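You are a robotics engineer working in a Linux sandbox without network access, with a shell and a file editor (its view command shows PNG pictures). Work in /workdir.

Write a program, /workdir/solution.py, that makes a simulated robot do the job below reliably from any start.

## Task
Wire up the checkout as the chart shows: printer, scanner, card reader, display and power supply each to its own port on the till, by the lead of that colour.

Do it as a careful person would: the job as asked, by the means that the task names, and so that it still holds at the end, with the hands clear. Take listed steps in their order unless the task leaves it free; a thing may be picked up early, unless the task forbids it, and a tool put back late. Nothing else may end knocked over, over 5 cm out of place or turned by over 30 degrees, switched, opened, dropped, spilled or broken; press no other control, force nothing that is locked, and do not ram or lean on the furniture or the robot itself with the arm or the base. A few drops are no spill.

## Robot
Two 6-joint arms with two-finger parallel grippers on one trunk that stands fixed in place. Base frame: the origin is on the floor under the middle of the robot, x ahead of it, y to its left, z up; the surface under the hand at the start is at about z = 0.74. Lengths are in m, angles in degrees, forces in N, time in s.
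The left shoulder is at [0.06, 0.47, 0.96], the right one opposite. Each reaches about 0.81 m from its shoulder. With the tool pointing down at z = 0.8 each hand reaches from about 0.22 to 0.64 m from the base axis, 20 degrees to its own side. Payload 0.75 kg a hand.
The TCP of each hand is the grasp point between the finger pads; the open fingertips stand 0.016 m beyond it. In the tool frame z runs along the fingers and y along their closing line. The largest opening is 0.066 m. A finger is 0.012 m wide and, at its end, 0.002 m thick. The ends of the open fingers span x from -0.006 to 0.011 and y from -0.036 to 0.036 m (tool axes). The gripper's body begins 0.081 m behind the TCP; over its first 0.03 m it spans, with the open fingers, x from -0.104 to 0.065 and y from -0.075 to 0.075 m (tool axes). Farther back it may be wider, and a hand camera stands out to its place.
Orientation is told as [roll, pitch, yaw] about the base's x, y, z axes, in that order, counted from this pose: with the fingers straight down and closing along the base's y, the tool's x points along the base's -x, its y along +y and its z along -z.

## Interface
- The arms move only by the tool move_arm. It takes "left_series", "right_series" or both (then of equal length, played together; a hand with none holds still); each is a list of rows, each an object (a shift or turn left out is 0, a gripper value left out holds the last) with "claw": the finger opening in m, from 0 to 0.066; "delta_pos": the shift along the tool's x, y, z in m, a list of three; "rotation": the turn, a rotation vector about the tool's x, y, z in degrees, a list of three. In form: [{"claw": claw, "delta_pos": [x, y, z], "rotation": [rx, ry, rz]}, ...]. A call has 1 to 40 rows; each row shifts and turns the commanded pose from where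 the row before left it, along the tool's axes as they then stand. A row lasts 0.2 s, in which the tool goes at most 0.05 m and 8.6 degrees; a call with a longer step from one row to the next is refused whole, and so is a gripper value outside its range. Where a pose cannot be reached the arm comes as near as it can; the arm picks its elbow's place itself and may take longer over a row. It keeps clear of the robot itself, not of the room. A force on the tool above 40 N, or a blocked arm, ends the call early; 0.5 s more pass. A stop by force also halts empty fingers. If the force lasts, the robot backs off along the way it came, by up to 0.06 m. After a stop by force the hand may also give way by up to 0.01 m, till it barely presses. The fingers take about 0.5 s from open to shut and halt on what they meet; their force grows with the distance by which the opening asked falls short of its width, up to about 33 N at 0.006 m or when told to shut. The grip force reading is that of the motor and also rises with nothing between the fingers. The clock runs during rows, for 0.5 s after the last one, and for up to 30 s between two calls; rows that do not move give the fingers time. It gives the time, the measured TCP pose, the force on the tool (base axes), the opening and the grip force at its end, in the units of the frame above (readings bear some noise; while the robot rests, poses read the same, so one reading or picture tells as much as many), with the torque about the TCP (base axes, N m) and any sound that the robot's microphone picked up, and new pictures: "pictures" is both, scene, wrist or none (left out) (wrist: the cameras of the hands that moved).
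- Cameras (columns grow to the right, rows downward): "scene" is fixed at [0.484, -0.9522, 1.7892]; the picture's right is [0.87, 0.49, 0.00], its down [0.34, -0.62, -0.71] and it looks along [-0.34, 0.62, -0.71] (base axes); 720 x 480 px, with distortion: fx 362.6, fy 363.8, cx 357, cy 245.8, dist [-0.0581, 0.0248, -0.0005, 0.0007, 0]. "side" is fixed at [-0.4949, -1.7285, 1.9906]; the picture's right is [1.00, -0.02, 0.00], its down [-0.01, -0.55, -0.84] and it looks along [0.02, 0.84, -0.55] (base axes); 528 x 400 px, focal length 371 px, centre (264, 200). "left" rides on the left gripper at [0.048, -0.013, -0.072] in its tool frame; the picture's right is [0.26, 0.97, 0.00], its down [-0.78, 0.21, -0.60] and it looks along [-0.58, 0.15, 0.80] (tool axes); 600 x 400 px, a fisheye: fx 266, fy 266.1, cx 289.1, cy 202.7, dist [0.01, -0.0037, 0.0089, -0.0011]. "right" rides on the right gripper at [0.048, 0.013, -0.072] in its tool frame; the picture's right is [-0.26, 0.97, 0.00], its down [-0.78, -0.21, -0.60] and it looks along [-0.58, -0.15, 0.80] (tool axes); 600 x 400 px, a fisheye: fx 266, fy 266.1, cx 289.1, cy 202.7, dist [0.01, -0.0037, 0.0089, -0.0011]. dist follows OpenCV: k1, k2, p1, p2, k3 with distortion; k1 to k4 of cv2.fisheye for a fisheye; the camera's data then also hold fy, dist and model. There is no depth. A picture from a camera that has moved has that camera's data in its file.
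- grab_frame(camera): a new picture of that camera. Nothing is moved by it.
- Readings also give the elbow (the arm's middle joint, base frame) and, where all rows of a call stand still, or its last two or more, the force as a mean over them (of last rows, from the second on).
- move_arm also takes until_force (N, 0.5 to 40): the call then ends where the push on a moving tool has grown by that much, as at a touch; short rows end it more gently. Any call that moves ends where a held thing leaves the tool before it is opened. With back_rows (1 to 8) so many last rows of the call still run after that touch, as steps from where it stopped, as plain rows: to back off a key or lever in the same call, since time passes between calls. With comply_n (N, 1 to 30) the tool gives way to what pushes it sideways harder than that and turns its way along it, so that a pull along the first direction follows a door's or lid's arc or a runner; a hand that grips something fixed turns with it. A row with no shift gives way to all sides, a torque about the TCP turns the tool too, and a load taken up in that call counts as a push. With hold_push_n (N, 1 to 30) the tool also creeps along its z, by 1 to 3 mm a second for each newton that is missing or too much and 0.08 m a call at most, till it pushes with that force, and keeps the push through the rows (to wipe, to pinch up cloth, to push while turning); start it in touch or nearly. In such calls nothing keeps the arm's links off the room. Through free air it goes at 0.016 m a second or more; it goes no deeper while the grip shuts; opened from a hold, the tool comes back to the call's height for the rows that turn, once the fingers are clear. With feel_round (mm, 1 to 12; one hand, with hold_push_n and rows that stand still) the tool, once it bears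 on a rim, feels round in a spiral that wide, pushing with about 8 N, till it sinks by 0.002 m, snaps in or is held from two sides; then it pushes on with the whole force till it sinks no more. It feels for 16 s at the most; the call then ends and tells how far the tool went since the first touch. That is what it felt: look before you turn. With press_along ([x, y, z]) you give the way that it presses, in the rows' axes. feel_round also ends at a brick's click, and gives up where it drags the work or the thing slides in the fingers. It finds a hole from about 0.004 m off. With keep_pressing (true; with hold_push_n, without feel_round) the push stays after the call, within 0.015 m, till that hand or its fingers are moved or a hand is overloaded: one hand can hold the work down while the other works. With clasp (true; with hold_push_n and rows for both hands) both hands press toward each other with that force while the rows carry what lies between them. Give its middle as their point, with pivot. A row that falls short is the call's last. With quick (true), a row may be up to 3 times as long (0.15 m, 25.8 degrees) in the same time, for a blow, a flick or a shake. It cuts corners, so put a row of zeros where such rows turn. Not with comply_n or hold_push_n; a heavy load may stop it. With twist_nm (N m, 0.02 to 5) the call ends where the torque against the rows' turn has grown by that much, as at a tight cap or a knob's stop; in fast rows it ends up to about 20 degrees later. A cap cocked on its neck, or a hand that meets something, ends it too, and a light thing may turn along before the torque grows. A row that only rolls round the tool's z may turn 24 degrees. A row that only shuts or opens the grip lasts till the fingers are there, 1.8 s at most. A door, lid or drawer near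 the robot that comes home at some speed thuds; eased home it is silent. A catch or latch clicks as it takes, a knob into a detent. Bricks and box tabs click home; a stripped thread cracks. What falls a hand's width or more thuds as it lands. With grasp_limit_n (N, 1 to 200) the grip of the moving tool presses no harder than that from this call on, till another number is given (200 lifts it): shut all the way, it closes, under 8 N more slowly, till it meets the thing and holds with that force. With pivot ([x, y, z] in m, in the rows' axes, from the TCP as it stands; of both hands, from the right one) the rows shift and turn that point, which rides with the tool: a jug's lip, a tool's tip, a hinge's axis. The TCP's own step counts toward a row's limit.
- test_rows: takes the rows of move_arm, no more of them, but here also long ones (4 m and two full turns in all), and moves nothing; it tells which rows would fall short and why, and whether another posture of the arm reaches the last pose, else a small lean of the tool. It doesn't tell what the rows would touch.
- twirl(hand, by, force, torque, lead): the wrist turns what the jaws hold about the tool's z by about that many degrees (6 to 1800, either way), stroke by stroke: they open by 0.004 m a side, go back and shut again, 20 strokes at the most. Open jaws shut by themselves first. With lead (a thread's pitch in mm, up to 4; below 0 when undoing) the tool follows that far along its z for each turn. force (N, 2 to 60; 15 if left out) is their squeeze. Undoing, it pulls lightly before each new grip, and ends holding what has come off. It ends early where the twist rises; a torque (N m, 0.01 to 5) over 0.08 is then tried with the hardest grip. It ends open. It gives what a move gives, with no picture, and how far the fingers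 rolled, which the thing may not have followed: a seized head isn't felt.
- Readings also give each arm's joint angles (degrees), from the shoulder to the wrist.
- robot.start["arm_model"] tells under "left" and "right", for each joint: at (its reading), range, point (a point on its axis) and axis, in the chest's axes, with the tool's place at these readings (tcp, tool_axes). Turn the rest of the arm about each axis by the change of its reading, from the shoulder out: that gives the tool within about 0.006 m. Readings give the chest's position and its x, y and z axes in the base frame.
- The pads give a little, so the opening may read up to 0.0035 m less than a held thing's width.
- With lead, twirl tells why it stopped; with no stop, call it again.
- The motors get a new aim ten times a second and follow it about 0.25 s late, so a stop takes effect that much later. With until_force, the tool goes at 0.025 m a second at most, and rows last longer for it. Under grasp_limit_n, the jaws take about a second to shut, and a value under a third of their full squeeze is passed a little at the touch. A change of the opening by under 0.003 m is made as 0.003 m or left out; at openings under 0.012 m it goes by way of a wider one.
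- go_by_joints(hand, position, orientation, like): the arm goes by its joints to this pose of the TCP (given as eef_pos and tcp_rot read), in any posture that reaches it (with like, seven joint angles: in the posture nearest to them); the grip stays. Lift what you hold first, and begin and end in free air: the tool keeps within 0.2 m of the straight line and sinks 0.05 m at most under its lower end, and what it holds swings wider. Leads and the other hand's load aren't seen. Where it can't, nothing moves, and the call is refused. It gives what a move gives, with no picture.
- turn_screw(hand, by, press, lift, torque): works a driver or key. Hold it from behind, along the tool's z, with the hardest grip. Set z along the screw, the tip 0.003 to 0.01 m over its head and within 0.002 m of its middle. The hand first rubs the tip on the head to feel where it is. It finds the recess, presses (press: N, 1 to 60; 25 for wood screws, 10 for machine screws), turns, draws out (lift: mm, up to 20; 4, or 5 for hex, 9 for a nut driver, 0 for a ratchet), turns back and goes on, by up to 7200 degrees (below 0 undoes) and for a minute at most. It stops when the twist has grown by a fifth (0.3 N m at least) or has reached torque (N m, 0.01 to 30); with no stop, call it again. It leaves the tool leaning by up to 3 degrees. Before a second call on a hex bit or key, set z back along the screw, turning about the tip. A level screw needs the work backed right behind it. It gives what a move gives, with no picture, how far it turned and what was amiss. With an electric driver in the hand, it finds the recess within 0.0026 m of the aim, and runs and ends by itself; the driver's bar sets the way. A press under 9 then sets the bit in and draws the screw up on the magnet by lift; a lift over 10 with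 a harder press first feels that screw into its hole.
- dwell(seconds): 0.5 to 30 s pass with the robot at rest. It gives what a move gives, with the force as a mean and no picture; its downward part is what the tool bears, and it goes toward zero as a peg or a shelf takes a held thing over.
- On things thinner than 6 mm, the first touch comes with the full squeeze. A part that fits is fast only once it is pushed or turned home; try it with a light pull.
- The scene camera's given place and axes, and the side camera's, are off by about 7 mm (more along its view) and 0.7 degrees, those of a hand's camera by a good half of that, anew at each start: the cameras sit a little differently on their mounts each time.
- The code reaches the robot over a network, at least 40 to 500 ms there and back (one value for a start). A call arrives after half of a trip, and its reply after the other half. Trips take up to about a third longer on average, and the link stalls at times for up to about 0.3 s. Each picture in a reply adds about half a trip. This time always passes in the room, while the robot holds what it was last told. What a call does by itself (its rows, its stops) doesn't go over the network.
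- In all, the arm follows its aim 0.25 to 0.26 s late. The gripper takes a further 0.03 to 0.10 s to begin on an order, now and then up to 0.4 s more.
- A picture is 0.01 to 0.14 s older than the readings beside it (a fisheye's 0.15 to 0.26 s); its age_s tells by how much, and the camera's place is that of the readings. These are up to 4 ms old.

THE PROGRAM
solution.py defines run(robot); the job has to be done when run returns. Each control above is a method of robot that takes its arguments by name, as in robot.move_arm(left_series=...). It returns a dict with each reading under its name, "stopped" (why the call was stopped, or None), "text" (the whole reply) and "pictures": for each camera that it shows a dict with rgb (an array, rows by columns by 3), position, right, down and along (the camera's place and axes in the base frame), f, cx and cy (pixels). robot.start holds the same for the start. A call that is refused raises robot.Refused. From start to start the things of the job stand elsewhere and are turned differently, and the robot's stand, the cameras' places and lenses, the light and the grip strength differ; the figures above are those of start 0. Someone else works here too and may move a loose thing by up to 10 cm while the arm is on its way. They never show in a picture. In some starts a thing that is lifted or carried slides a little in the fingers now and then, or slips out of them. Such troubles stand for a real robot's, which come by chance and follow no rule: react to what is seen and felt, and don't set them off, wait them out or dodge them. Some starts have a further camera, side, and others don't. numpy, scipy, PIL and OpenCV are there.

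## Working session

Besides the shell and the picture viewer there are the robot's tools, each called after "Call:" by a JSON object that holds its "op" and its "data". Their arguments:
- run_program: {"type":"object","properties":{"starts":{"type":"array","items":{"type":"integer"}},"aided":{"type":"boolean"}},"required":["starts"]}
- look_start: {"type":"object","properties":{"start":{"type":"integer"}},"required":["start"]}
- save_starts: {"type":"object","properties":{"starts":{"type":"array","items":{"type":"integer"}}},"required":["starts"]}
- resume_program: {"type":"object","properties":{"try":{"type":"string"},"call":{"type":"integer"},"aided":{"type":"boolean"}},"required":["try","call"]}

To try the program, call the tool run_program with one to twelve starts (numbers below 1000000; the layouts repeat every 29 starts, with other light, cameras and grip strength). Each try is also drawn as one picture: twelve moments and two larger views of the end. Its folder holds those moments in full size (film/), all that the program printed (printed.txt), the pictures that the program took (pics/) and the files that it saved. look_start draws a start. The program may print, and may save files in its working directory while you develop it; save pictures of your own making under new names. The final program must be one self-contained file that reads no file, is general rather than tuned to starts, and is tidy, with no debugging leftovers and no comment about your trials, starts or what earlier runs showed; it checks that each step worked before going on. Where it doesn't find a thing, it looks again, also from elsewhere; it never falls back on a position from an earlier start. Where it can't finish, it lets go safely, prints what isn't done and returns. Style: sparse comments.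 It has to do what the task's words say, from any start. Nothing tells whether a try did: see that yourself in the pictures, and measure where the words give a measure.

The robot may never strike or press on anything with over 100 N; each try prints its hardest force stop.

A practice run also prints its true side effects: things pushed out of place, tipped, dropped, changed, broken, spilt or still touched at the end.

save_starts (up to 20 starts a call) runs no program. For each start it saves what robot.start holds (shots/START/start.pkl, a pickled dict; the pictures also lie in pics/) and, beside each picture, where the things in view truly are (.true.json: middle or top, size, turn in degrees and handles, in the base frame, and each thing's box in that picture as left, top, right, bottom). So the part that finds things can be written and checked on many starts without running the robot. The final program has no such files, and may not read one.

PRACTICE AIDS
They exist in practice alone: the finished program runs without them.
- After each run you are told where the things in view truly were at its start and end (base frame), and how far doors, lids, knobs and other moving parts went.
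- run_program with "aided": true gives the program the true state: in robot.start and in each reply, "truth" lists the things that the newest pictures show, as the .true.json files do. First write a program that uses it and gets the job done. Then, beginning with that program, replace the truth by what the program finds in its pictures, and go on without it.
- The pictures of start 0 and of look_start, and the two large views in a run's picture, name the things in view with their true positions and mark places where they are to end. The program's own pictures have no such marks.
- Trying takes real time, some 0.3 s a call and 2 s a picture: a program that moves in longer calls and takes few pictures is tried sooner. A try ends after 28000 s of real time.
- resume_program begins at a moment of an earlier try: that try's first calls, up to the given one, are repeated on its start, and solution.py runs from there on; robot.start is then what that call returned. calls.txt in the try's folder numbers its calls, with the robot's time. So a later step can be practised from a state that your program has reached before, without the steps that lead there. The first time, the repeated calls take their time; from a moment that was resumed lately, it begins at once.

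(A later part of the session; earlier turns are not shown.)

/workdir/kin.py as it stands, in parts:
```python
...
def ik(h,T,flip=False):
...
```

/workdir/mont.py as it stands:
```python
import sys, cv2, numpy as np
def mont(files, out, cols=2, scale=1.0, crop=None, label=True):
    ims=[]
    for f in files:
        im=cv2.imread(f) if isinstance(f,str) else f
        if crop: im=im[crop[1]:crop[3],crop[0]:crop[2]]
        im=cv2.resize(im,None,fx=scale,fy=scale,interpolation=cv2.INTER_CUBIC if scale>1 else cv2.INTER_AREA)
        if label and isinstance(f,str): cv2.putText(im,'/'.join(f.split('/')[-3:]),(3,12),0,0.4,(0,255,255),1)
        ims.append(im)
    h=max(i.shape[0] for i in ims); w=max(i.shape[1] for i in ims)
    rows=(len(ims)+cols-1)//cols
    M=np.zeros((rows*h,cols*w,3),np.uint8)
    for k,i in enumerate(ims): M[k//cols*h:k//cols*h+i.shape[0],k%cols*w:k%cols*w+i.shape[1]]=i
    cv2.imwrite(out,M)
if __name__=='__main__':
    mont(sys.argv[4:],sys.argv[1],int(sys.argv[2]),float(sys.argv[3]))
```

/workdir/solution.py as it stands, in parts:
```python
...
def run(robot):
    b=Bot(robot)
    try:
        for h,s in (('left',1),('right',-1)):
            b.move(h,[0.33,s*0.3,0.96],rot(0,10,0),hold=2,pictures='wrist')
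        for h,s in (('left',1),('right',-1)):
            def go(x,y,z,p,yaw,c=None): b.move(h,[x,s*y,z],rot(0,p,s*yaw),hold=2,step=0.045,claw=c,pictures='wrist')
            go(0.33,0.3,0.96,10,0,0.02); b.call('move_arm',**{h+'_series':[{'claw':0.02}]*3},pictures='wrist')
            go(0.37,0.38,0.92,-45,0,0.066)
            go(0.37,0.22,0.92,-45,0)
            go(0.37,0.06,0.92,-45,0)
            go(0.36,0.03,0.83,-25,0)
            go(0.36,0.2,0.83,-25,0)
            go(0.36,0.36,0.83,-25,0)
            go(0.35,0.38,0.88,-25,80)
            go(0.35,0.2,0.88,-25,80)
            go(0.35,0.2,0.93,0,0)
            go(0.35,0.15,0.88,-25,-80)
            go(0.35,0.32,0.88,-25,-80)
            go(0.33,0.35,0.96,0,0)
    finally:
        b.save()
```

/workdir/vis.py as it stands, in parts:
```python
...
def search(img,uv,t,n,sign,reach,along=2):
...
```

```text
10 left to [0.36 0.36 0.83] [  0. -25.   0.] err mm [ 0.2 -4.  -3.2] rot [-0.5  0.2  0.2] F [2.9, -1.5, -1.5] None t 21.8
11 left to [0.35 0.38 0.88] [  0. -25.  80.] err mm [-3.4 -2.4 -0.6] rot [-0.6  0.4 -0.5] F [-2.6, 1.1, -0.5] None t 25.5
12 left to [0.35 0.2  0.88] [  0. -25.  80.] err mm [-0.8 -1.2  1.1] rot [-0.4  0.1 -0.4] F [-2.1, 4.2, -0.9] None t 27.6
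13 left to [0.35 0.2  0.93] [0. 0. 0.] err mm [-1.5  0.1 -7.1] rot [0.6 0.7 0.1] F [0.7, -2.6, -1.9] None t 31.4
14 left to [0.35 0.15 0.88] [  0. -25. -80.] err mm [ 0.7 -3.5  3.8] rot [-0.6 -0.3 -0.2] F [-0.3, 0.0, 0.9] None t 35.1
15 left to [0.35 0.32 0.88] [  0. -25. -80.] err mm [-1.  -2.8 -3.9] rot [-0.4  0.5 -0.1] F [4.2, -1.2, -0.9] None t 37.2
16 left to [0.33 0.35 0.96] [0. 0. 0.] err mm [-2.7 -0.7 -1.2] rot [-0.7  0.3  0. ] F [-2.4, 1.1, -1.3] None t 41.0
17 right to [ 0.33 -0.3   0.96] [ 0. 10.  0.] err mm [ 1.   0.8 -1.1] rot [ 0.4  0.2 -0.1] F [0.6, 0.0, 0.4] None t 42.7
19 right to [ 0.37 -0.38  0.92] [  0. -45.   0.] err mm [3.2 2.2 1.6] rot [ 0.7 -0.1  0.1] F [1.7, 1.4, 0.9] None t 47.1
20 right to [ 0.37 -0.22  0.92] [  0. -45.   0.] err mm [-0.7 -1.  -0.2] rot [ 0.3 -0.1  0.3] F [-1.4, -2.8, 0.1] None t 49.2
21 right to [ 0.37 -0.06  0.92] [  0. -45.   0.] err mm [ 0.2 -2.2  1.3] rot [ 0.3 -0.2  0.2] F [-2.0, -3.6, 0.0] None t 51.3
22 right to [ 0.36 -0.03  0.83] [  0. -25.   0.] err mm [1.7 1.4 1. ] rot [-0.1 -0.4  0.1] F [-2.8, -4.4, 0.3] None t 53.3
23 right to [ 0.36 -0.2   0.83] [  0. -25.   0.] err mm [ 0.1  3.9 -6.9] rot [-0.5  0.2 -0. ] F [2.1, 3.7, -2.4] None t 55.4
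24 right to [ 0.36 -0.36  0.83] [  0. -25.   0.] err mm [ 0.5  5.8 -2. ] rot [ 0.2  0.1 -0. ] F [2.2, 1.4, -1.8] None t 57.5
25 right to [ 0.35 -0.38  0.88] [  0. -25. -80.] err mm [-1.5  2.2 -0.2] rot [ 0.4 -0.   0.2] F [-2.3, 0.0, -0.4] None t 61.2
26 right to [ 0.35 -0.2   0.88] [  0. -25. -80.] err mm [-0.8  1.   0.8] rot [ 0.  -0.1  0.1] F [-1.7, -3.3, 0.2] None t 63.4
27 right to [ 0.35 -0.2   0.93] [0. 0. 0.] err mm [-2.5 -1.2 -8. ] rot [-0.7  0.7  0. ] F [0.6, 0.3, -2.2] None t 67.0
28 right to [ 0.35 -0.15  0.88] [  0. -25.  80.] err mm [0.7 1.6 4.3] rot [ 0.3 -0.4 -0.1] F [0.8, 1.3, 1.6] None t 70.8
29 right to [ 0.35 -0.32  0.88] [  0. -25.  80.] err mm [ 1.7 -0.3 -1.4] rot [ 0.3  0.  -0.2] F [2.4, 1.2, -0.9] None t 72.9
30 right to [ 0.33 -0.35  0.96] [0. 0. 0.] err mm [-1.9  0.3 -1.5] rot [ 0.5 -0.  -0.1] F [-2.2, -1.5, -1.6] None t 76.7

start 35: the program ran to its end; ended at 72 s after 30 calls; force stops 0; side effects: none; picture: runs/005_start35/film.png
truly, at the start (base frame, m): grey lead middle [0.377, -0.278, 0.742]; grey plug middle [0.366, -0.414, 0.745], turned -176.0 degrees; grey plug middle [0.406, -0.412, 0.745], turned -176.0 degrees; red lead middle [0.402, 0.161, 0.742]; red plug middle [0.375, 0.277, 0.745], turned 25.0 degrees; red plug middle [0.411, 0.294, 0.745], turned 25.0 degrees; blue lead middle [0.281, -0.126, 0.743]; blue plug middle [0.309, 0.01, 0.746], turned -20.0 degrees; blue plug middle [0.346, -0.004, 0.746], turned -20.0 degrees; yellow lead middle [0.33, 0.276, 0.742]; yellow plug middle [0.288, 0.146, 0.745], turned 171.0 degrees; yellow plug middle [0.327, 0.139, 0.745], turned 171.0 degrees; black lead middle [0.445, -0.08, 0.742]; black plug middle [0.43, 0.055, 0.746], turned -2.0 degrees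; black plug middle [0.47, 0.054, 0.746], turned -2.0 degrees; wiring chart middle [0.761, 0.011, 0.873], turned -88.0 degrees
truly, at the end (base frame, m): grey lead middle [0.377, -0.278, 0.742]; grey plug middle [0.366, -0.414, 0.745], turned -176.0 degrees; grey plug middle [0.406, -0.412, 0.745], turned -176.0 degrees; red lead middle [0.402, 0.161, 0.742]; red plug middle [0.375, 0.277, 0.745], turned 25.0 degrees; red plug middle [0.411, 0.294, 0.745], turned 25.0 degrees; blue lead middle [0.281, -0.126, 0.743]; blue plug middle [0.309, 0.01, 0.746], turned -20.0 degrees; blue plug middle [0.346, -0.004, 0.746], turned -20.0 degrees; yellow lead middle [0.33, 0.276, 0.742]; yellow plug middle [0.288, 0.146, 0.745], turned 171.0 degrees; yellow plug middle [0.327, 0.139, 0.745], turned 171.0 degrees; black lead middle [0.445, -0.08, 0.742]; black plug middle [0.43, 0.055, 0.746], turned -2.0 degrees; black plug middle [0.47, 0.054, 0.746], turned -2.0 degrees
-0.7 -3.3] rot [ 0.3 -0.1  0.1] F [2.1, -2.9, -1.5] None t 18.0
10 left to [0.36 0.36 0.83] [  0. -25.   0.] err mm [ 2.5 -3.5 -0.2] rot [-0.3 -0.1 -0.2] F [4.0, -2.6, -1.6] None t 20.0
11 left to [0.35 0.38 0.88] [  0. -25.  80.] err mm [-1.6 -1.3  0.2] rot [-0.5 -0.1 -0.4] F [-2.8, 2.1, 0.1] None t 23.6
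12 left to [0.35 0.2  0.88] [  0. -25.  80.] err mm [-2.6 -1.4  0.7] rot [-0.1 -0.2 -0.2] F [-2.4, 4.3, -0.4] None t 25.5
13 left to [0.35 0.2  0.93] [0. 0. 0.] err mm [-1.5  0.1 -7.4] rot [0.5 0.5 0.1] F [1.6, -1.3, -2.8] None t 29.1
14 left to [0.35 0.15 0.88] [  0. -25. -80.] err mm [ 1.4 -2.6  5.7] rot [-0.7 -0.8  0. ] F [1.0, -0.6, 2.0] None t 32.6
15 left to [0.35 0.32 0.88] [  0. -25. -80.] err mm [-0.8 -2.5 -0.4] rot [-0.1  0.1 -0.1] F [3.5, -0.6, -1.5] None t 34.6
16 left to [0.33 0.35 0.96] [0. 0. 0.] err mm [-2.4  0.5 -0.5] rot [-0.4 -0.1 -0. ] F [-3.1, 1.6, -1.1] None t 38.1
17 right to [ 0.33 -0.3   0.96] [ 0. 10.  0.] err mm [ 1.  -0.2  0.4] rot [0.5 0.  0. ] F [1.1, -0.3, 1.0] None t 39.7
19 right to [ 0.37 -0.38  0.92] [  0. -45.   0.] err mm [0.4 2.3 0.3] rot [0.2 0.1 0.1] F [2.1, 2.3, -0.5] None t 43.9
20 right to [ 0.37 -0.22  0.92] [  0. -45.   0.] err mm [-1.5 -2.1  1.7] rot [0.1 0.  0.2] F [-1.6, -2.7, 0.6] None t 45.8
21 right to [ 0.37 -0.06  0.92] [  0. -45.   0.] err mm [-1.5 -2.2  0.9] rot [-0.1 -0.1  0.1] F [-2.5, -3.9, 0.7] None t 47.8
22 right to [ 0.36 -0.03  0.83] [  0. -25.   0.] err mm [-1.8 -1.6  1.8] rot [-0.2 -0.4 -0.1] F [-1.9, -3.6, 1.2] None t 49.5
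23 right to [ 0.36 -0.2   0.83] [  0. -25.   0.] err mm [-2.3 -0.6 -5.8] rot [-0.5  0.3 -0.2] F [2.5, 3.6, -2.2] None t 51.5
24 right to [ 0.36 -0.36  0.83] [  0. -25.   0.] err mm [-1.9  3.9 -1.8] rot [ 0.2  0.3 -0.2] F [2.8, 1.4, -2.7] None t 53.4
25 right to [ 0.35 -0.38  0.88] [  0. -25. -80.] err mm [-1.4  1.9  0.7] rot [ 0.3 -0.1  0.5] F [-2.8, -2.1, 0.0] None t 57.0
26 right to [ 0.35 -0.2   0.88] [  0. -25. -80.] err mm [-2.5 -1.1  1.5] rot [ 0.  -0.3  0.3] F [-3.2, -3.6, 1.0] None t 58.9
27 right to [ 0.35 -0.2   0.93] [0. 0. 0.] err mm [-2.2  0.1 -8. ] rot [-0.9  0.8 -0.1] F [0.8, 0.1, -2.2] None t 62.5
28 right to [ 0.35 -0.15  0.88] [  0. -25.  80.] err mm [0.6 2.7 5.7] rot [ 0.3 -0.6  0.1] F [0.4, -0.3, 0.9] None t 66.0
29 right to [ 0.35 -0.32  0.88] [  0. -25.  80.] err mm [ 3.2  2.8 -3.6] rot [ 0.3  0.3 -0. ] F [4.4, 1.2, -2.1] None t 68.0
30 right to [ 0.33 -0.35  0.96] [0. 0. 0.] err mm [-2.2  0.4  0. ] rot [0.5 0.4 0.1] F [-3.4, -1.9, -1.2] None t 71.5

start 36: the program ran to its end; ended at 73 s after 30 calls; force stops 0; side effects: none; picture: runs/005_start36/film.png
truly, at the start (base frame, m): grey lead middle [0.372, -0.228, 0.742]; grey plug middle [0.378, -0.364, 0.745], turned -169.0 degrees; grey plug middle [0.417, -0.357, 0.745], turned -169.0 degrees; red lead middle [0.414, 0.283, 0.742]; red plug middle [0.395, 0.418, 0.745], turned -1.0 degrees; red plug middle [0.435, 0.418, 0.745], turned -1.0 degrees; blue lead middle [0.233, -0.176, 0.742]; blue plug middle [0.265, -0.042, 0.746], turned -22.0 degrees; blue plug middle [0.302, -0.057, 0.746], turned -22.0 degrees; yellow lead middle [0.338, 0.205, 0.742]; yellow plug middle [0.3, 0.074, 0.745], turned 172.0 degrees; yellow plug middle [0.34, 0.068, 0.745],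 turned 172.0 degrees; black lead middle [0.441, -0.011, 0.743]; black plug middle [0.408, 0.122, 0.746], turned 5.0 degrees; black plug middle [0.448, 0.126, 0.746], turned 5.0 degrees
truly, at the end (base frame, m): grey lead middle [0.372, -0.228, 0.742]; grey plug middle [0.378, -0.364, 0.745], turned -169.0 degrees; grey plug middle [0.417, -0.357, 0.745], turned -169.0 degrees; red lead middle [0.414, 0.283, 0.742]; red plug middle [0.395, 0.418, 0.745], turned -1.0 degrees; red plug middle [0.435, 0.418, 0.745], turned -1.0 degrees; blue lead middle [0.233, -0.176, 0.742]; blue plug middle [0.265, -0.042, 0.746], turned -22.0 degrees; blue plug middle [0.302, -0.057, 0.746], turned -22.0 degrees; yellow lead middle [0.338, 0.205, 0.742]; yellow plug middle [0.3, 0.074, 0.745], turned 172.0 degrees; yellow plug middle [0.34, 0.068, 0.745], turned 172.0 degrees; black lead middle [0.441, -0.011, 0.743]; black plug middle [0.408, 0.122, 0.746], turned 5.0 degrees; black plug middle [0.448, 0.126, 0.746], turned 5.0 degrees
 rot [0.3 0.4 0.3] F [2.4, -3.3, -2.7] None t 18.4
10 left to [0.36 0.36 0.83] [  0. -25.   0.] err mm [-0.8 -2.1 -2.4] rot [-0.3  0.3 -0. ] F [3.0, -2.9, -2.7] None t 20.4
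11 left to [0.35 0.38 0.88] [  0. -25.  80.] err mm [-1.4 -0.8 -0.4] rot [-0.6  0.  -0.1] F [-0.8, 1.1, 0.7] None t 23.9
12 left to [0.35 0.2  0.88] [  0. -25.  80.] err mm [-0.9  0.2  2.9] rot [-0.2 -0.2 -0.1] F [-2.3, 3.3, 0.5] None t 25.9
13 left to [0.35 0.2  0.93] [0. 0. 0.] err mm [-1.5  1.3 -8.3] rot [0.5 0.7 0.3] F [0.6, -0.2, -3.8] None t 29.5
14 left to [0.35 0.15 0.88] [  0. -25. -80.] err mm [ 0.5 -1.3  4.8] rot [-0.3 -0.4  0.2] F [-1.1, 0.3, 1.1] None t 33.1
15 left to [0.35 0.32 0.88] [  0. -25. -80.] err mm [ 0.5 -0.4 -2.7] rot [-0.2  0.1  0.3] F [2.5, -1.1, -2.3] None t 35.0
16 left to [0.33 0.35 0.96] [0. 0. 0.] err mm [-1.9 -0.6  0.6] rot [-0.4  0.1  0.1] F [-3.5, 1.5, -1.1] None t 38.6
17 right to [ 0.33 -0.3   0.96] [ 0. 10.  0.] err mm [-0.1  1.2  0.1] rot [ 0.2  0.3 -0. ] F [0.4, -1.1, -0.5] None t 40.4
19 right to [ 0.37 -0.38  0.92] [  0. -45.   0.] err mm [1.4 3.1 0.5] rot [ 0.6 -0.2 -0. ] F [2.1, 1.8, 0.1] None t 44.6
20 right to [ 0.37 -0.22  0.92] [  0. -45.   0.] err mm [-0.4 -1.3  0.9] rot [ 0.2 -0.2  0.1] F [-1.7, -2.5, -1.1] None t 46.6
21 right to [ 0.37 -0.06  0.92] [  0. -45.   0.] err mm [-2.8 -0.2  2.9] rot [ 0.1 -0.3  0.1] F [-1.9, -5.0, 0.4] None t 48.6
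22 right to [ 0.36 -0.03  0.83] [  0. -25.   0.] err mm [-1.  -0.7  2.9] rot [-0.3 -0.5  0.1] F [-2.1, -3.9, 0.8] None t 50.3
23 right to [ 0.36 -0.2   0.83] [  0. -25.   0.] err mm [-1.2  0.9 -2.9] rot [-0.5  0.2 -0.1] F [2.8, 2.9, -3.1] None t 52.4
24 right to [ 0.36 -0.36  0.83] [  0. -25.   0.] err mm [-0.2  0.9 -2.1] rot [0.1 0.1 0. ] F [2.8, 1.7, -1.3] None t 54.4
25 right to [ 0.35 -0.38  0.88] [  0. -25. -80.] err mm [-1.4  1.6  0.5] rot [ 0.5 -0.1  0.3] F [-2.2, -1.4, -0.3] None t 58.0
26 right to [ 0.35 -0.2   0.88] [  0. -25. -80.] err mm [-1.1 -0.2  3.4] rot [ 0.1 -0.1  0.2] F [-2.3, -2.9, 0.7] None t 59.9
27 right to [ 0.35 -0.2   0.93] [0. 0. 0.] err mm [-2.6  0.3 -7.1] rot [-0.6  0.7  0.1] F [0.1, 0.4, -2.8] None t 63.5
28 right to [ 0.35 -0.15  0.88] [  0. -25.  80.] err mm [-0.2  2.9  5.5] rot [ 0.5 -0.5  0.2] F [0.1, 0.4, 1.7] None t 67.1
29 right to [ 0.35 -0.32  0.88] [  0. -25.  80.] err mm [ 2.5  4.5 -0.2] rot [ 0.3  0.1 -0. ] F [2.7, -0.4, -2.0] None t 69.1
30 right to [ 0.33 -0.35  0.96] [0. 0. 0.] err mm [-2.5  0.  -0.2] rot [ 0.5  0.1 -0. ] F [-2.3, -0.8, -1.7] None t 72.6

start 37: the program ran to its end; ended at 75 s after 30 calls; force stops 0; side effects: none; picture: runs/005_start37/film.png
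truly, at the start (base frame, m): grey lead middle [0.426, -0.106, 0.742]; grey plug middle [0.41, -0.242, 0.745], turned -178.0 degrees; grey plug middle [0.45, -0.24, 0.745], turned -178.0 degrees; red lead middle [0.254, 0.281, 0.742]; red plug middle [0.285, 0.414, 0.745], turned -22.0 degrees; red plug middle [0.322, 0.4, 0.745], turned -22.0 degrees; blue lead middle [0.284, -0.149, 0.743]; blue plug middle [0.269, -0.011, 0.746], turned -3.0 degrees; blue plug middle [0.311, -0.013, 0.747], turned -2.0 degrees; yellow lead middle [0.344, 0.279, 0.742]; yellow plug middle [0.293, 0.152, 0.745], turned 167.0 degrees; yellow plug middle [0.332, 0.143, 0.745], turned 167.0 degrees; black lead middle [0.344, 0.031, 0.743]; black plug middle [0.408, 0.152, 0.746], turned -37.0 degrees; black plug middle [0.441, 0.128, 0.746], turned -37.0 degrees
truly, at the end (base frame, m): grey lead middle [0.426, -0.106, 0.742]; grey plug middle [0.41, -0.242, 0.745], turned -178.0 degrees; grey plug middle [0.45, -0.24, 0.745], turned -178.0 degrees; red lead middle [0.254, 0.281, 0.742]; red plug middle [0.285, 0.414, 0.745], turned -22.0 degrees; red plug middle [0.322, 0.4, 0.745], turned -22.0 degrees; blue lead middle [0.284, -0.149, 0.743]; blue plug middle [0.269, -0.011, 0.746], turned -3.0 degrees; blue plug middle [0.311, -0.013, 0.747], turned -2.0 degrees; yellow lead middle [0.344, 0.279, 0.742]; yellow plug middle [0.293, 0.152, 0.745], turned 167.0 degrees; yellow plug middle [0.332, 0.143, 0.745], turned 167.0 degrees; black lead middle [0.344, 0.031, 0.743]; black plug middle [0.408, 0.152, 0.746], turned -37.0 degrees; black plug middle [0.441, 0.128, 0.746], turned -37.0 degrees
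1 -4. ] rot [0.4 0.3 0.3] F [3.3, -3.3, -2.1] None t 19.7
10 left to [0.36 0.36 0.83] [  0. -25.   0.] err mm [-1.2 -1.5 -0.7] rot [-0.3  0.3  0.3] F [2.6, -2.1, -1.8] None t 21.7
11 left to [0.35 0.38 0.88] [  0. -25.  80.] err mm [-2.7 -1.  -0.8] rot [-0.4  0.1 -0.3] F [-2.4, 2.0, -0.3] None t 25.4
12 left to [0.35 0.2  0.88] [  0. -25.  80.] err mm [-1.   0.9 -2.1] rot [-0.1  0.  -0.3] F [-2.9, 3.1, 0.7] None t 27.4
13 left to [0.35 0.2  0.93] [0. 0. 0.] err mm [-2.8  1.1 -8.2] rot [0.9 0.9 0.2] F [-0.4, -0.7, -3.0] None t 31.0
14 left to [0.35 0.15 0.88] [  0. -25. -80.] err mm [-0.2 -2.6  5.4] rot [-0.3 -0.3  0. ] F [-0.4, 0.1, 1.8] None t 34.7
15 left to [0.35 0.32 0.88] [  0. -25. -80.] err mm [ 0.  -3.9 -2. ] rot [-0.3  0.3  0.1] F [2.6, -1.3, -0.9] None t 36.7
16 left to [0.33 0.35 0.96] [0. 0. 0.] err mm [-3.9  0.8 -1. ] rot [-0.6  0.4  0. ] F [-2.5, 0.9, -1.4] None t 40.3
17 right to [ 0.33 -0.3   0.96] [ 0. 10.  0.] err mm [-1.8  1.   0.1] rot [ 0.5  0.4 -0.1] F [0.0, 0.3, -0.2] None t 42.1
19 right to [ 0.37 -0.38  0.92] [  0. -45.   0.] err mm [0.2 2.  0.2] rot [ 0.6 -0.   0. ] F [2.1, 1.7, 0.6] None t 46.4
20 right to [ 0.37 -0.22  0.92] [  0. -45.   0.] err mm [-1.8 -4.4  0.3] rot [ 0.2 -0.   0.1] F [-1.3, -3.5, -0.3] None t 48.4
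21 right to [ 0.37 -0.06  0.92] [  0. -45.   0.] err mm [-0.4 -1.4  0.3] rot [ 0.2 -0.1  0. ] F [-0.7, -4.2, -0.4] None t 50.5
22 right to [ 0.36 -0.03  0.83] [  0. -25.   0.] err mm [ 0.2 -2.2  1.4] rot [-0.1 -0.  -0. ] F [-3.1, -3.5, 0.3] None t 52.3
23 right to [ 0.36 -0.2   0.83] [  0. -25.   0.] err mm [ 2.5  1.1 -2.7] rot [ 0.   0.5 -0.3] F [3.1, 3.4, -1.2] None t 54.3
24 right to [ 0.36 -0.36  0.83] [  0. -25.   0.] err mm [ 1.1  2.5 -2.8] rot [0.5 0.4 0.1] F [2.5, 1.9, -1.5] None t 56.4
25 right to [ 0.35 -0.38  0.88] [  0. -25. -80.] err mm [-2.5  1.1 -0.3] rot [ 0.5 -0.   0.1] F [-3.0, -1.0, 0.0] None t 60.0
26 right to [ 0.35 -0.2   0.88] [  0. -25. -80.] err mm [-0.5  0.5  1.6] rot [0.2 0.  0.3] F [-2.1, -3.8, 0.0] None t 62.0
27 right to [ 0.35 -0.2   0.93] [0. 0. 0.] err mm [-2.5  0.  -6.7] rot [-0.8  0.9 -0.2] F [-0.1, -0.4, -1.9] None t 65.7
28 right to [ 0.35 -0.15  0.88] [  0. -25.  80.] err mm [0.4 3.2 6.1] rot [ 0.7 -0.5 -0.1] F [1.4, 0.8, 2.2] None t 69.3
29 right to [ 0.35 -0.32  0.88] [  0. -25.  80.] err mm [ 1.6  4.1 -1.8] rot [ 0.5  0.4 -0.2] F [4.5, 1.1, -2.1] None t 71.3
30 right to [ 0.33 -0.35  0.96] [0. 0. 0.] err mm [-2.8 -0.4 -1.3] rot [0.7 0.2 0.1] F [-3.4, -1.3, -1.2] None t 74.9

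start 38: the program ran to its end; ended at 72 s after 30 calls; force stops 0; side effects: none; picture: runs/005_start38/film.png
truly, at the start (base frame, m): grey lead middle [0.443, -0.196, 0.742]; grey plug middle [0.395, -0.324, 0.745], turned 168.0 degrees; grey plug middle [0.435, -0.332, 0.745], turned 168.0 degrees; red lead middle [0.304, 0.325, 0.742]; red plug middle [0.319, 0.46, 0.745], turned -15.0 degrees; red plug middle [0.358, 0.45, 0.745], turned -15.0 degrees; blue lead middle [0.289, -0.129, 0.743]; blue plug middle [0.256, 0.005, 0.746], turned 6.0 degrees; blue plug middle [0.296, 0.009, 0.746], turned 6.0 degrees; yellow lead middle [0.373, 0.239, 0.742]; yellow plug middle [0.298, 0.125, 0.745], turned 155.0 degrees; yellow plug middle [0.334, 0.108, 0.745], turned 155.0 degrees; black lead middle [0.453, 0.037, 0.742]; black plug middle [0.422, 0.168, 0.746], turned 10.0 degrees; black plug middle [0.461, 0.175, 0.746], turned 10.0 degrees; wiring chart middle [0.765, 0.139, 0.873], turned -87.0 degrees
truly, at the end (base frame, m): grey lead middle [0.443, -0.196, 0.742]; grey plug middle [0.395, -0.324, 0.745], turned 168.0 degrees; grey plug middle [0.435, -0.332, 0.745], turned 168.0 degrees; red lead middle [0.304, 0.325, 0.742]; red plug middle [0.319, 0.46, 0.745], turned -15.0 degrees; red plug middle [0.358, 0.45, 0.745], turned -15.0 degrees; blue lead middle [0.289, -0.129, 0.743]; blue plug middle [0.256, 0.005, 0.746], turned 6.0 degrees; blue plug middle [0.296, 0.009, 0.746], turned 6.0 degrees; yellow lead middle [0.373, 0.239, 0.742]; yellow plug middle [0.298, 0.125, 0.745], turned 155.0 degrees; yellow plug middle [0.334, 0.108, 0.745], turned 155.0 degrees; black lead middle [0.453, 0.037, 0.742]; black plug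 middle [0.422, 0.168, 0.746], turned 10.0 degrees; black plug middle [0.461, 0.175, 0.746], turned 10.0 degrees
m [ 1.9  1.  -6.6] rot [ 0.8 -0.   0.2] F [3.6, -2.4, -1.7] None t 18.2
10 left to [0.36 0.36 0.83] [  0. -25.   0.] err mm [ 1.7  1.1 -1.9] rot [0.1 0.  0.2] F [2.2, -0.9, -1.3] None t 20.2
11 left to [0.35 0.38 0.88] [  0. -25.  80.] err mm [0.6 0.1 1.2] rot [-0.  -0.2 -0.4] F [-2.3, 1.6, -0.7] None t 23.9
12 left to [0.35 0.2  0.88] [  0. -25.  80.] err mm [-0.1  1.9  1.6] rot [ 0.2 -0.4 -0.1] F [-3.5, 3.2, 0.8] None t 25.8
13 left to [0.35 0.2  0.93] [0. 0. 0.] err mm [-1.2  0.7 -7.6] rot [1.1 0.2 0.1] F [1.1, -0.9, -1.3] None t 29.4
14 left to [0.35 0.15 0.88] [  0. -25. -80.] err mm [ 2.4 -0.1  3.4] rot [ 0.2 -0.8 -0.1] F [0.3, 0.0, 1.4] None t 32.9
15 left to [0.35 0.32 0.88] [  0. -25. -80.] err mm [ 1.6 -2.1  1.8] rot [ 0.1 -0.3 -0.1] F [2.6, -1.3, -1.2] None t 34.9
16 left to [0.33 0.35 0.96] [0. 0. 0.] err mm [-1.4  1.2 -0.1] rot [ 0.  -0.5  0. ] F [-1.8, 0.7, -1.4] None t 38.4
17 right to [ 0.33 -0.3   0.96] [ 0. 10.  0.] err mm [1.4 0.8 0.4] rot [ 0.5  0.2 -0.3] F [0.8, 1.2, -0.4] None t 40.1
19 right to [ 0.37 -0.38  0.92] [  0. -45.   0.] err mm [0.9 1.2 0.5] rot [ 0.7 -0.1 -0.3] F [1.8, 1.1, -0.2] None t 44.3
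20 right to [ 0.37 -0.22  0.92] [  0. -45.   0.] err mm [-0.6 -2.4  3.3] rot [ 0.4 -0.2  0.1] F [-1.1, -2.9, 0.4] None t 46.2
21 right to [ 0.37 -0.06  0.92] [  0. -45.   0.] err mm [-1.4 -1.4  3.3] rot [ 0.4 -0.3 -0. ] F [-1.4, -4.6, 0.2] None t 48.2
22 right to [ 0.36 -0.03  0.83] [  0. -25.   0.] err mm [-1.2 -2.2  0.9] rot [-0.1 -0.4 -0.1] F [-1.5, -3.5, 1.4] None t 49.9
23 right to [ 0.36 -0.2   0.83] [  0. -25.   0.] err mm [ 0.9 -0.8 -3.7] rot [-0.1  0.2 -0.3] F [2.7, 3.9, -2.4] None t 51.8
24 right to [ 0.36 -0.36  0.83] [  0. -25.   0.] err mm [1.1 1.3 1.3] rot [0.5 0.1 0. ] F [3.7, 2.5, -2.2] None t 53.8
25 right to [ 0.35 -0.38  0.88] [  0. -25. -80.] err mm [-1.5  1.2  0.5] rot [ 0.7 -0.1  0.6] F [-2.7, -2.1, 0.0] None t 57.3
26 right to [ 0.35 -0.2   0.88] [  0. -25. -80.] err mm [-1.6 -1.2  3.6] rot [ 0.4 -0.1  0.3] F [-2.5, -2.9, 0.1] None t 59.3
27 right to [ 0.35 -0.2   0.93] [0. 0. 0.] err mm [-2.1  0.  -7.6] rot [-0.5  0.5 -0.2] F [0.3, 0.6, -2.5] None t 62.8
28 right to [ 0.35 -0.15  0.88] [  0. -25.  80.] err mm [1.2 1.3 4.5] rot [ 0.3 -0.6 -0.1] F [0.4, 0.9, 1.3] None t 66.4
29 right to [ 0.35 -0.32  0.88] [  0. -25.  80.] err mm [ 0.5  3.8 -0.4] rot [ 0.5  0.  -0.1] F [3.2, 1.1, -1.2] None t 68.3
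30 right to [ 0.33 -0.35  0.96] [0. 0. 0.] err mm [-1.  -0.8 -1.4] rot [0.7 0.  0. ] F [-1.4, -0.2, -0.9] None t 71.8

start 39: the program ran to its end; ended at 72 s after 30 calls; force stops 0; side effects: none; picture: runs/005_start39/film.png
truly, at the start (base frame, m): grey lead middle [0.352, -0.106, 0.742]; grey plug middle [0.376, -0.24, 0.745], turned -161.0 degrees; grey plug middle [0.414, -0.227, 0.745], turned -161.0 degrees; red lead middle [0.4, 0.276, 0.742]; red plug middle [0.381, 0.411, 0.745], turned 0.0 degrees; red plug middle [0.421, 0.411, 0.745], turned 0.0 degrees; blue lead middle [0.372, -0.253, 0.743]; blue plug middle [0.309, -0.13, 0.746], turned 19.0 degrees; blue plug middle [0.347, -0.117, 0.746], turned 19.0 degrees; yellow lead middle [0.333, 0.29, 0.742]; yellow plug middle [0.333, 0.154, 0.745], turned -172.0 degrees; yellow plug middle [0.373, 0.16, 0.745], turned -172.0 degrees; black lead middle [0.392, -0.081, 0.742]; black plug middle [0.341, 0.048, 0.746], turned 1.0 degrees; black plug middle [0.381, 0.049, 0.746], turned 1.0 degrees
truly, at the end (base frame, m): grey lead middle [0.352, -0.106, 0.742]; grey plug middle [0.376, -0.24, 0.745], turned -161.0 degrees; grey plug middle [0.414, -0.227, 0.745], turned -161.0 degrees; red lead middle [0.4, 0.276, 0.742]; red plug middle [0.381, 0.411, 0.745], turned 0.0 degrees; red plug middle [0.421, 0.411, 0.745], turned 0.0 degrees; blue lead middle [0.372, -0.253, 0.743]; blue plug middle [0.309, -0.13, 0.746], turned 19.0 degrees; blue plug middle [0.347, -0.117, 0.746], turned 19.0 degrees; yellow lead middle [0.333, 0.29, 0.742]; yellow plug middle [0.333, 0.154, 0.745], turned -172.0 degrees; yellow plug middle [0.373, 0.16, 0.745], turned -172.0 degrees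; black lead middle [0.392, -0.081, 0.742]; black plug middle [0.341, 0.048, 0.746], turned 1.0 degrees; black plug middle [0.381, 0.049, 0.746], turned 1.0 degrees
-4.4] rot [0.5 0.1 0.3] F [2.2, -3.1, -1.3] None t 17.9
10 left to [0.36 0.36 0.83] [  0. -25.   0.] err mm [ 4.3 -0.9 -0.9] rot [-0.  -0.  -0.1] F [3.8, -2.0, -1.5] None t 19.8
11 left to [0.35 0.38 0.88] [  0. -25.  80.] err mm [-0.6 -0.3  0.3] rot [-0.3 -0.2 -0.4] F [-2.6, 1.8, -0.6] None t 23.4
12 left to [0.35 0.2  0.88] [  0. -25.  80.] err mm [ 1.6 -0.5  0.1] rot [-0.  -0.3 -0.3] F [-2.0, 3.4, -0.1] None t 25.4
13 left to [0.35 0.2  0.93] [0. 0. 0.] err mm [-0.1  1.2 -8.3] rot [ 1.   0.6 -0. ] F [-0.1, -0.5, -3.0] None t 28.9
14 left to [0.35 0.15 0.88] [  0. -25. -80.] err mm [ 1.8 -1.3  3.7] rot [ 0.1 -0.4 -0. ] F [-0.8, 0.3, 1.9] None t 32.5
15 left to [0.35 0.32 0.88] [  0. -25. -80.] err mm [ 1.3 -3.3 -1.9] rot [ 0.1  0.1 -0. ] F [3.5, -0.5, -1.8] None t 34.5
16 left to [0.33 0.35 0.96] [0. 0. 0.] err mm [-1.6  1.4 -1.6] rot [-0.3  0.1  0.3] F [-1.6, 0.9, -2.0] None t 38.0
17 right to [ 0.33 -0.3   0.96] [ 0. 10.  0.] err mm [ 0.8  1.5 -1.9] rot [ 0.4  0.1 -0.3] F [2.5, 1.2, 0.8] None t 39.6
19 right to [ 0.37 -0.38  0.92] [  0. -45.   0.] err mm [1.1 4.5 1.9] rot [ 0.6 -0.4 -0.2] F [2.0, 1.6, 0.6] None t 43.7
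20 right to [ 0.37 -0.22  0.92] [  0. -45.   0.] err mm [-3.   0.4  3.7] rot [ 0.1 -0.1  0.1] F [-1.3, -3.2, 0.0] None t 45.7
21 right to [ 0.37 -0.06  0.92] [  0. -45.   0.] err mm [-1.6 -0.9  3.6] rot [ 0.1 -0.2 -0. ] F [-1.4, -4.6, 0.0] None t 47.6
22 right to [ 0.36 -0.03  0.83] [  0. -25.   0.] err mm [0.8 0.4 4.1] rot [ 0.1 -0.2 -0.1] F [-2.9, -4.5, -0.2] None t 49.4
23 right to [ 0.36 -0.2   0.83] [  0. -25.   0.] err mm [ 0.6  1.1 -2.5] rot [-0.1  0.3 -0.4] F [2.1, 3.5, -1.9] None t 51.3
24 right to [ 0.36 -0.36  0.83] [  0. -25.   0.] err mm [ 0.7  3.8 -0.6] rot [ 0.5  0.2 -0.1] F [2.5, 1.7, -1.7] None t 53.3
25 right to [ 0.35 -0.38  0.88] [  0. -25. -80.] err mm [-2.1  0.5  0.4] rot [0.8 0.2 0.6] F [-3.5, -1.6, -0.3] None t 56.8
26 right to [ 0.35 -0.2   0.88] [  0. -25. -80.] err mm [-1.7 -3.1  4.1] rot [ 0.3 -0.   0.2] F [-2.8, -3.3, 0.1] None t 58.8
27 right to [ 0.35 -0.2   0.93] [0. 0. 0.] err mm [-3.6 -1.6 -6.5] rot [-0.8  0.7 -0.3] F [-0.5, 0.2, -1.6] None t 62.3
28 right to [ 0.35 -0.15  0.88] [  0. -25.  80.] err mm [0.4 3.2 6.8] rot [ 0.8 -0.6 -0.1] F [0.7, 1.1, 2.3] None t 65.9
29 right to [ 0.35 -0.32  0.88] [  0. -25.  80.] err mm [-2.  2. -1.] rot [ 0.4  0.3 -0.1] F [3.4, 1.3, -1.3] None t 67.8
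30 right to [ 0.33 -0.35  0.96] [0. 0. 0.] err mm [-2.6 -1.3 -1.3] rot [ 0.7  0.3 -0.2] F [-1.9, -3.0, -1.8] None t 71.4

start 40: the program ran to its end; ended at 71 s after 30 calls; force stops 0; side effects: none; picture: runs/005_start40/film.png
truly, at the start (base frame, m): grey lead middle [0.431, -0.161, 0.743]; grey plug middle [0.4, -0.294, 0.745], turned 175.0 degrees; grey plug middle [0.439, -0.296, 0.745], turned 174.0 degrees; red lead middle [0.373, 0.186, 0.743]; red plug middle [0.389, 0.339, 0.745], turned -13.0 degrees; red plug middle [0.443, 0.281, 0.745], turned -4.0 degrees; blue lead middle [0.33, -0.219, 0.743]; blue plug middle [0.276, -0.091, 0.746], turned 14.0 degrees; blue plug middle [0.315, -0.081, 0.746], turned 14.0 degrees; yellow lead middle [0.352, 0.16, 0.744]; yellow plug middle [0.287, 0.036, 0.746], turned 168.0 degrees; yellow plug middle [0.34, 0.025, 0.746], turned 158.0 degrees; black lead middle [0.424, -0.034, 0.743]; black plug middle [0.411, 0.11, 0.746], turned 0.0 degrees; black plug middle [0.432, 0.09, 0.746], turned 13.0 degrees
truly, at the end (base frame, m): grey lead middle [0.431, -0.161, 0.743]; grey plug middle [0.4, -0.294, 0.745], turned 175.0 degrees; grey plug middle [0.439, -0.296, 0.745], turned 174.0 degrees; red lead middle [0.373, 0.186, 0.743]; red plug middle [0.389, 0.339, 0.745], turned -13.0 degrees; red plug middle [0.443, 0.281, 0.745], turned -4.0 degrees; blue lead middle [0.33, -0.219, 0.743]; blue plug middle [0.276, -0.091, 0.746], turned 14.0 degrees; blue plug middle [0.315, -0.081, 0.746], turned 14.0 degrees; yellow lead middle [0.352, 0.16, 0.744]; yellow plug middle [0.287, 0.036, 0.746], turned 168.0 degrees; yellow plug middle [0.34, 0.025, 0.746], turned 158.0 degrees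; black lead middle [0.424, -0.034, 0.743]; black plug middle [0.411, 0.11, 0.746], turned 0.0 degrees; black plug middle [0.432, 0.09, 0.746], turned 13.0 degrees
2] rot [0.2 0.1 0.2] F [2.0, -4.2, -1.9] None t 17.8
10 left to [0.36 0.36 0.83] [  0. -25.   0.] err mm [ 0.9 -3.2 -0.4] rot [-0.4 -0.   0. ] F [2.9, -2.0, -1.4] None t 19.7
11 left to [0.35 0.38 0.88] [  0. -25.  80.] err mm [-1.  -1.4  1. ] rot [-0.6  0.  -0.3] F [-2.7, 1.0, -0.2] None t 23.2
12 left to [0.35 0.2  0.88] [  0. -25.  80.] err mm [-1.   1.2  1.9] rot [-0.2 -0.1 -0.1] F [-2.9, 3.4, -0.9] None t 25.2
13 left to [0.35 0.2  0.93] [0. 0. 0.] err mm [-1.7  0.9 -7.4] rot [ 0.7  0.6 -0.1] F [0.2, -0.9, -2.5] None t 28.7
14 left to [0.35 0.15 0.88] [  0. -25. -80.] err mm [ 0.2 -2.3  5.5] rot [-0.3 -0.4 -0.2] F [0.1, -1.3, 1.5] None t 32.2
15 left to [0.35 0.32 0.88] [  0. -25. -80.] err mm [ 1.2 -2.8 -0.5] rot [-0.3  0.1 -0.1] F [3.1, -1.2, -0.4] None t 34.2
16 left to [0.33 0.35 0.96] [0. 0. 0.] err mm [-2.4  1.  -0.5] rot [-0.5  0.2 -0.1] F [-2.6, 1.3, -2.5] None t 37.7
17 right to [ 0.33 -0.3   0.96] [ 0. 10.  0.] err mm [ 0.1  0.9 -0.6] rot [-0.  -0.1 -0.1] F [1.1, 0.2, -0.8] None t 39.3
19 right to [ 0.37 -0.38  0.92] [  0. -45.   0.] err mm [1.8 0.7 1.3] rot [ 0.4 -0.3 -0.2] F [3.1, 1.5, -0.2] None t 43.4
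20 right to [ 0.37 -0.22  0.92] [  0. -45.   0.] err mm [ 0.5 -2.3  2.1] rot [-0.1 -0.3  0.2] F [-1.7, -3.7, 0.4] None t 45.3
21 right to [ 0.37 -0.06  0.92] [  0. -45.   0.] err mm [ 0.  -1.7  0.2] rot [-0.2 -0.5 -0.1] F [-2.0, -4.2, -0.4] None t 47.3
22 right to [ 0.36 -0.03  0.83] [  0. -25.   0.] err mm [-0.3 -3.1  2.3] rot [-0.5 -0.5 -0.1] F [-2.8, -5.6, -0.5] None t 49.0
23 right to [ 0.36 -0.2   0.83] [  0. -25.   0.] err mm [-0.4 -0.1 -3.3] rot [-0.6  0.1 -0.1] F [3.5, 3.2, -1.9] None t 51.0
24 right to [ 0.36 -0.36  0.83] [  0. -25.   0.] err mm [2.  2.6 0.3] rot [-0.  -0.1 -0.2] F [3.1, 2.0, -1.9] None t 52.9
25 right to [ 0.35 -0.38  0.88] [  0. -25. -80.] err mm [-0.9 -0.2  0.7] rot [ 0.2 -0.4  0.3] F [-3.6, -1.6, 0.5] None t 56.4
26 right to [ 0.35 -0.2   0.88] [  0. -25. -80.] err mm [ 0.1 -1.9  1.4] rot [ 0.1 -0.4  0.3] F [-3.0, -3.6, 0.7] None t 58.4
27 right to [ 0.35 -0.2   0.93] [0. 0. 0.] err mm [-1.6 -1.7 -8.6] rot [-1.   0.7  0. ] F [0.7, 0.6, -2.6] None t 61.9
28 right to [ 0.35 -0.15  0.88] [  0. -25.  80.] err mm [1.7 1.8 5.7] rot [ 0.3 -0.6  0. ] F [0.6, 0.6, 1.2] None t 65.5
29 right to [ 0.35 -0.32  0.88] [  0. -25.  80.] err mm [ 1.5  1.4 -1. ] rot [ 0.1  0.1 -0.2] F [2.9, 1.1, -1.6] None t 67.4
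30 right to [ 0.33 -0.35  0.96] [0. 0. 0.] err mm [-2.9 -0.8 -0.9] rot [0.3 0.  0.4] F [-3.5, -0.4, -0.6] None t 71.0
```

```bash
cd /workdir; du -sh runs; df -h . | tail -1
python3 - <<'E'
from vis import *
from mont import mont
ims=[]
L=pickle.load(open('runs/005_start34/log.pkl','rb'))
for i in (5,6,7,8,11,12,13,14,20,22,26,28):
    for c,p in L[i][2]['pictures'].items():
        im=p['rgb'][::-1,::-1,::-1].copy(); cv2.putText(im,'%d %s'%(i,c),(5,15),0,0.5,(0,255,255)); ims.append(im)
mont(ims,'v/a.png',3,1)
E
```

```text
525M	runs
/dev/vda        252G  2.0G   80G   3% /
```

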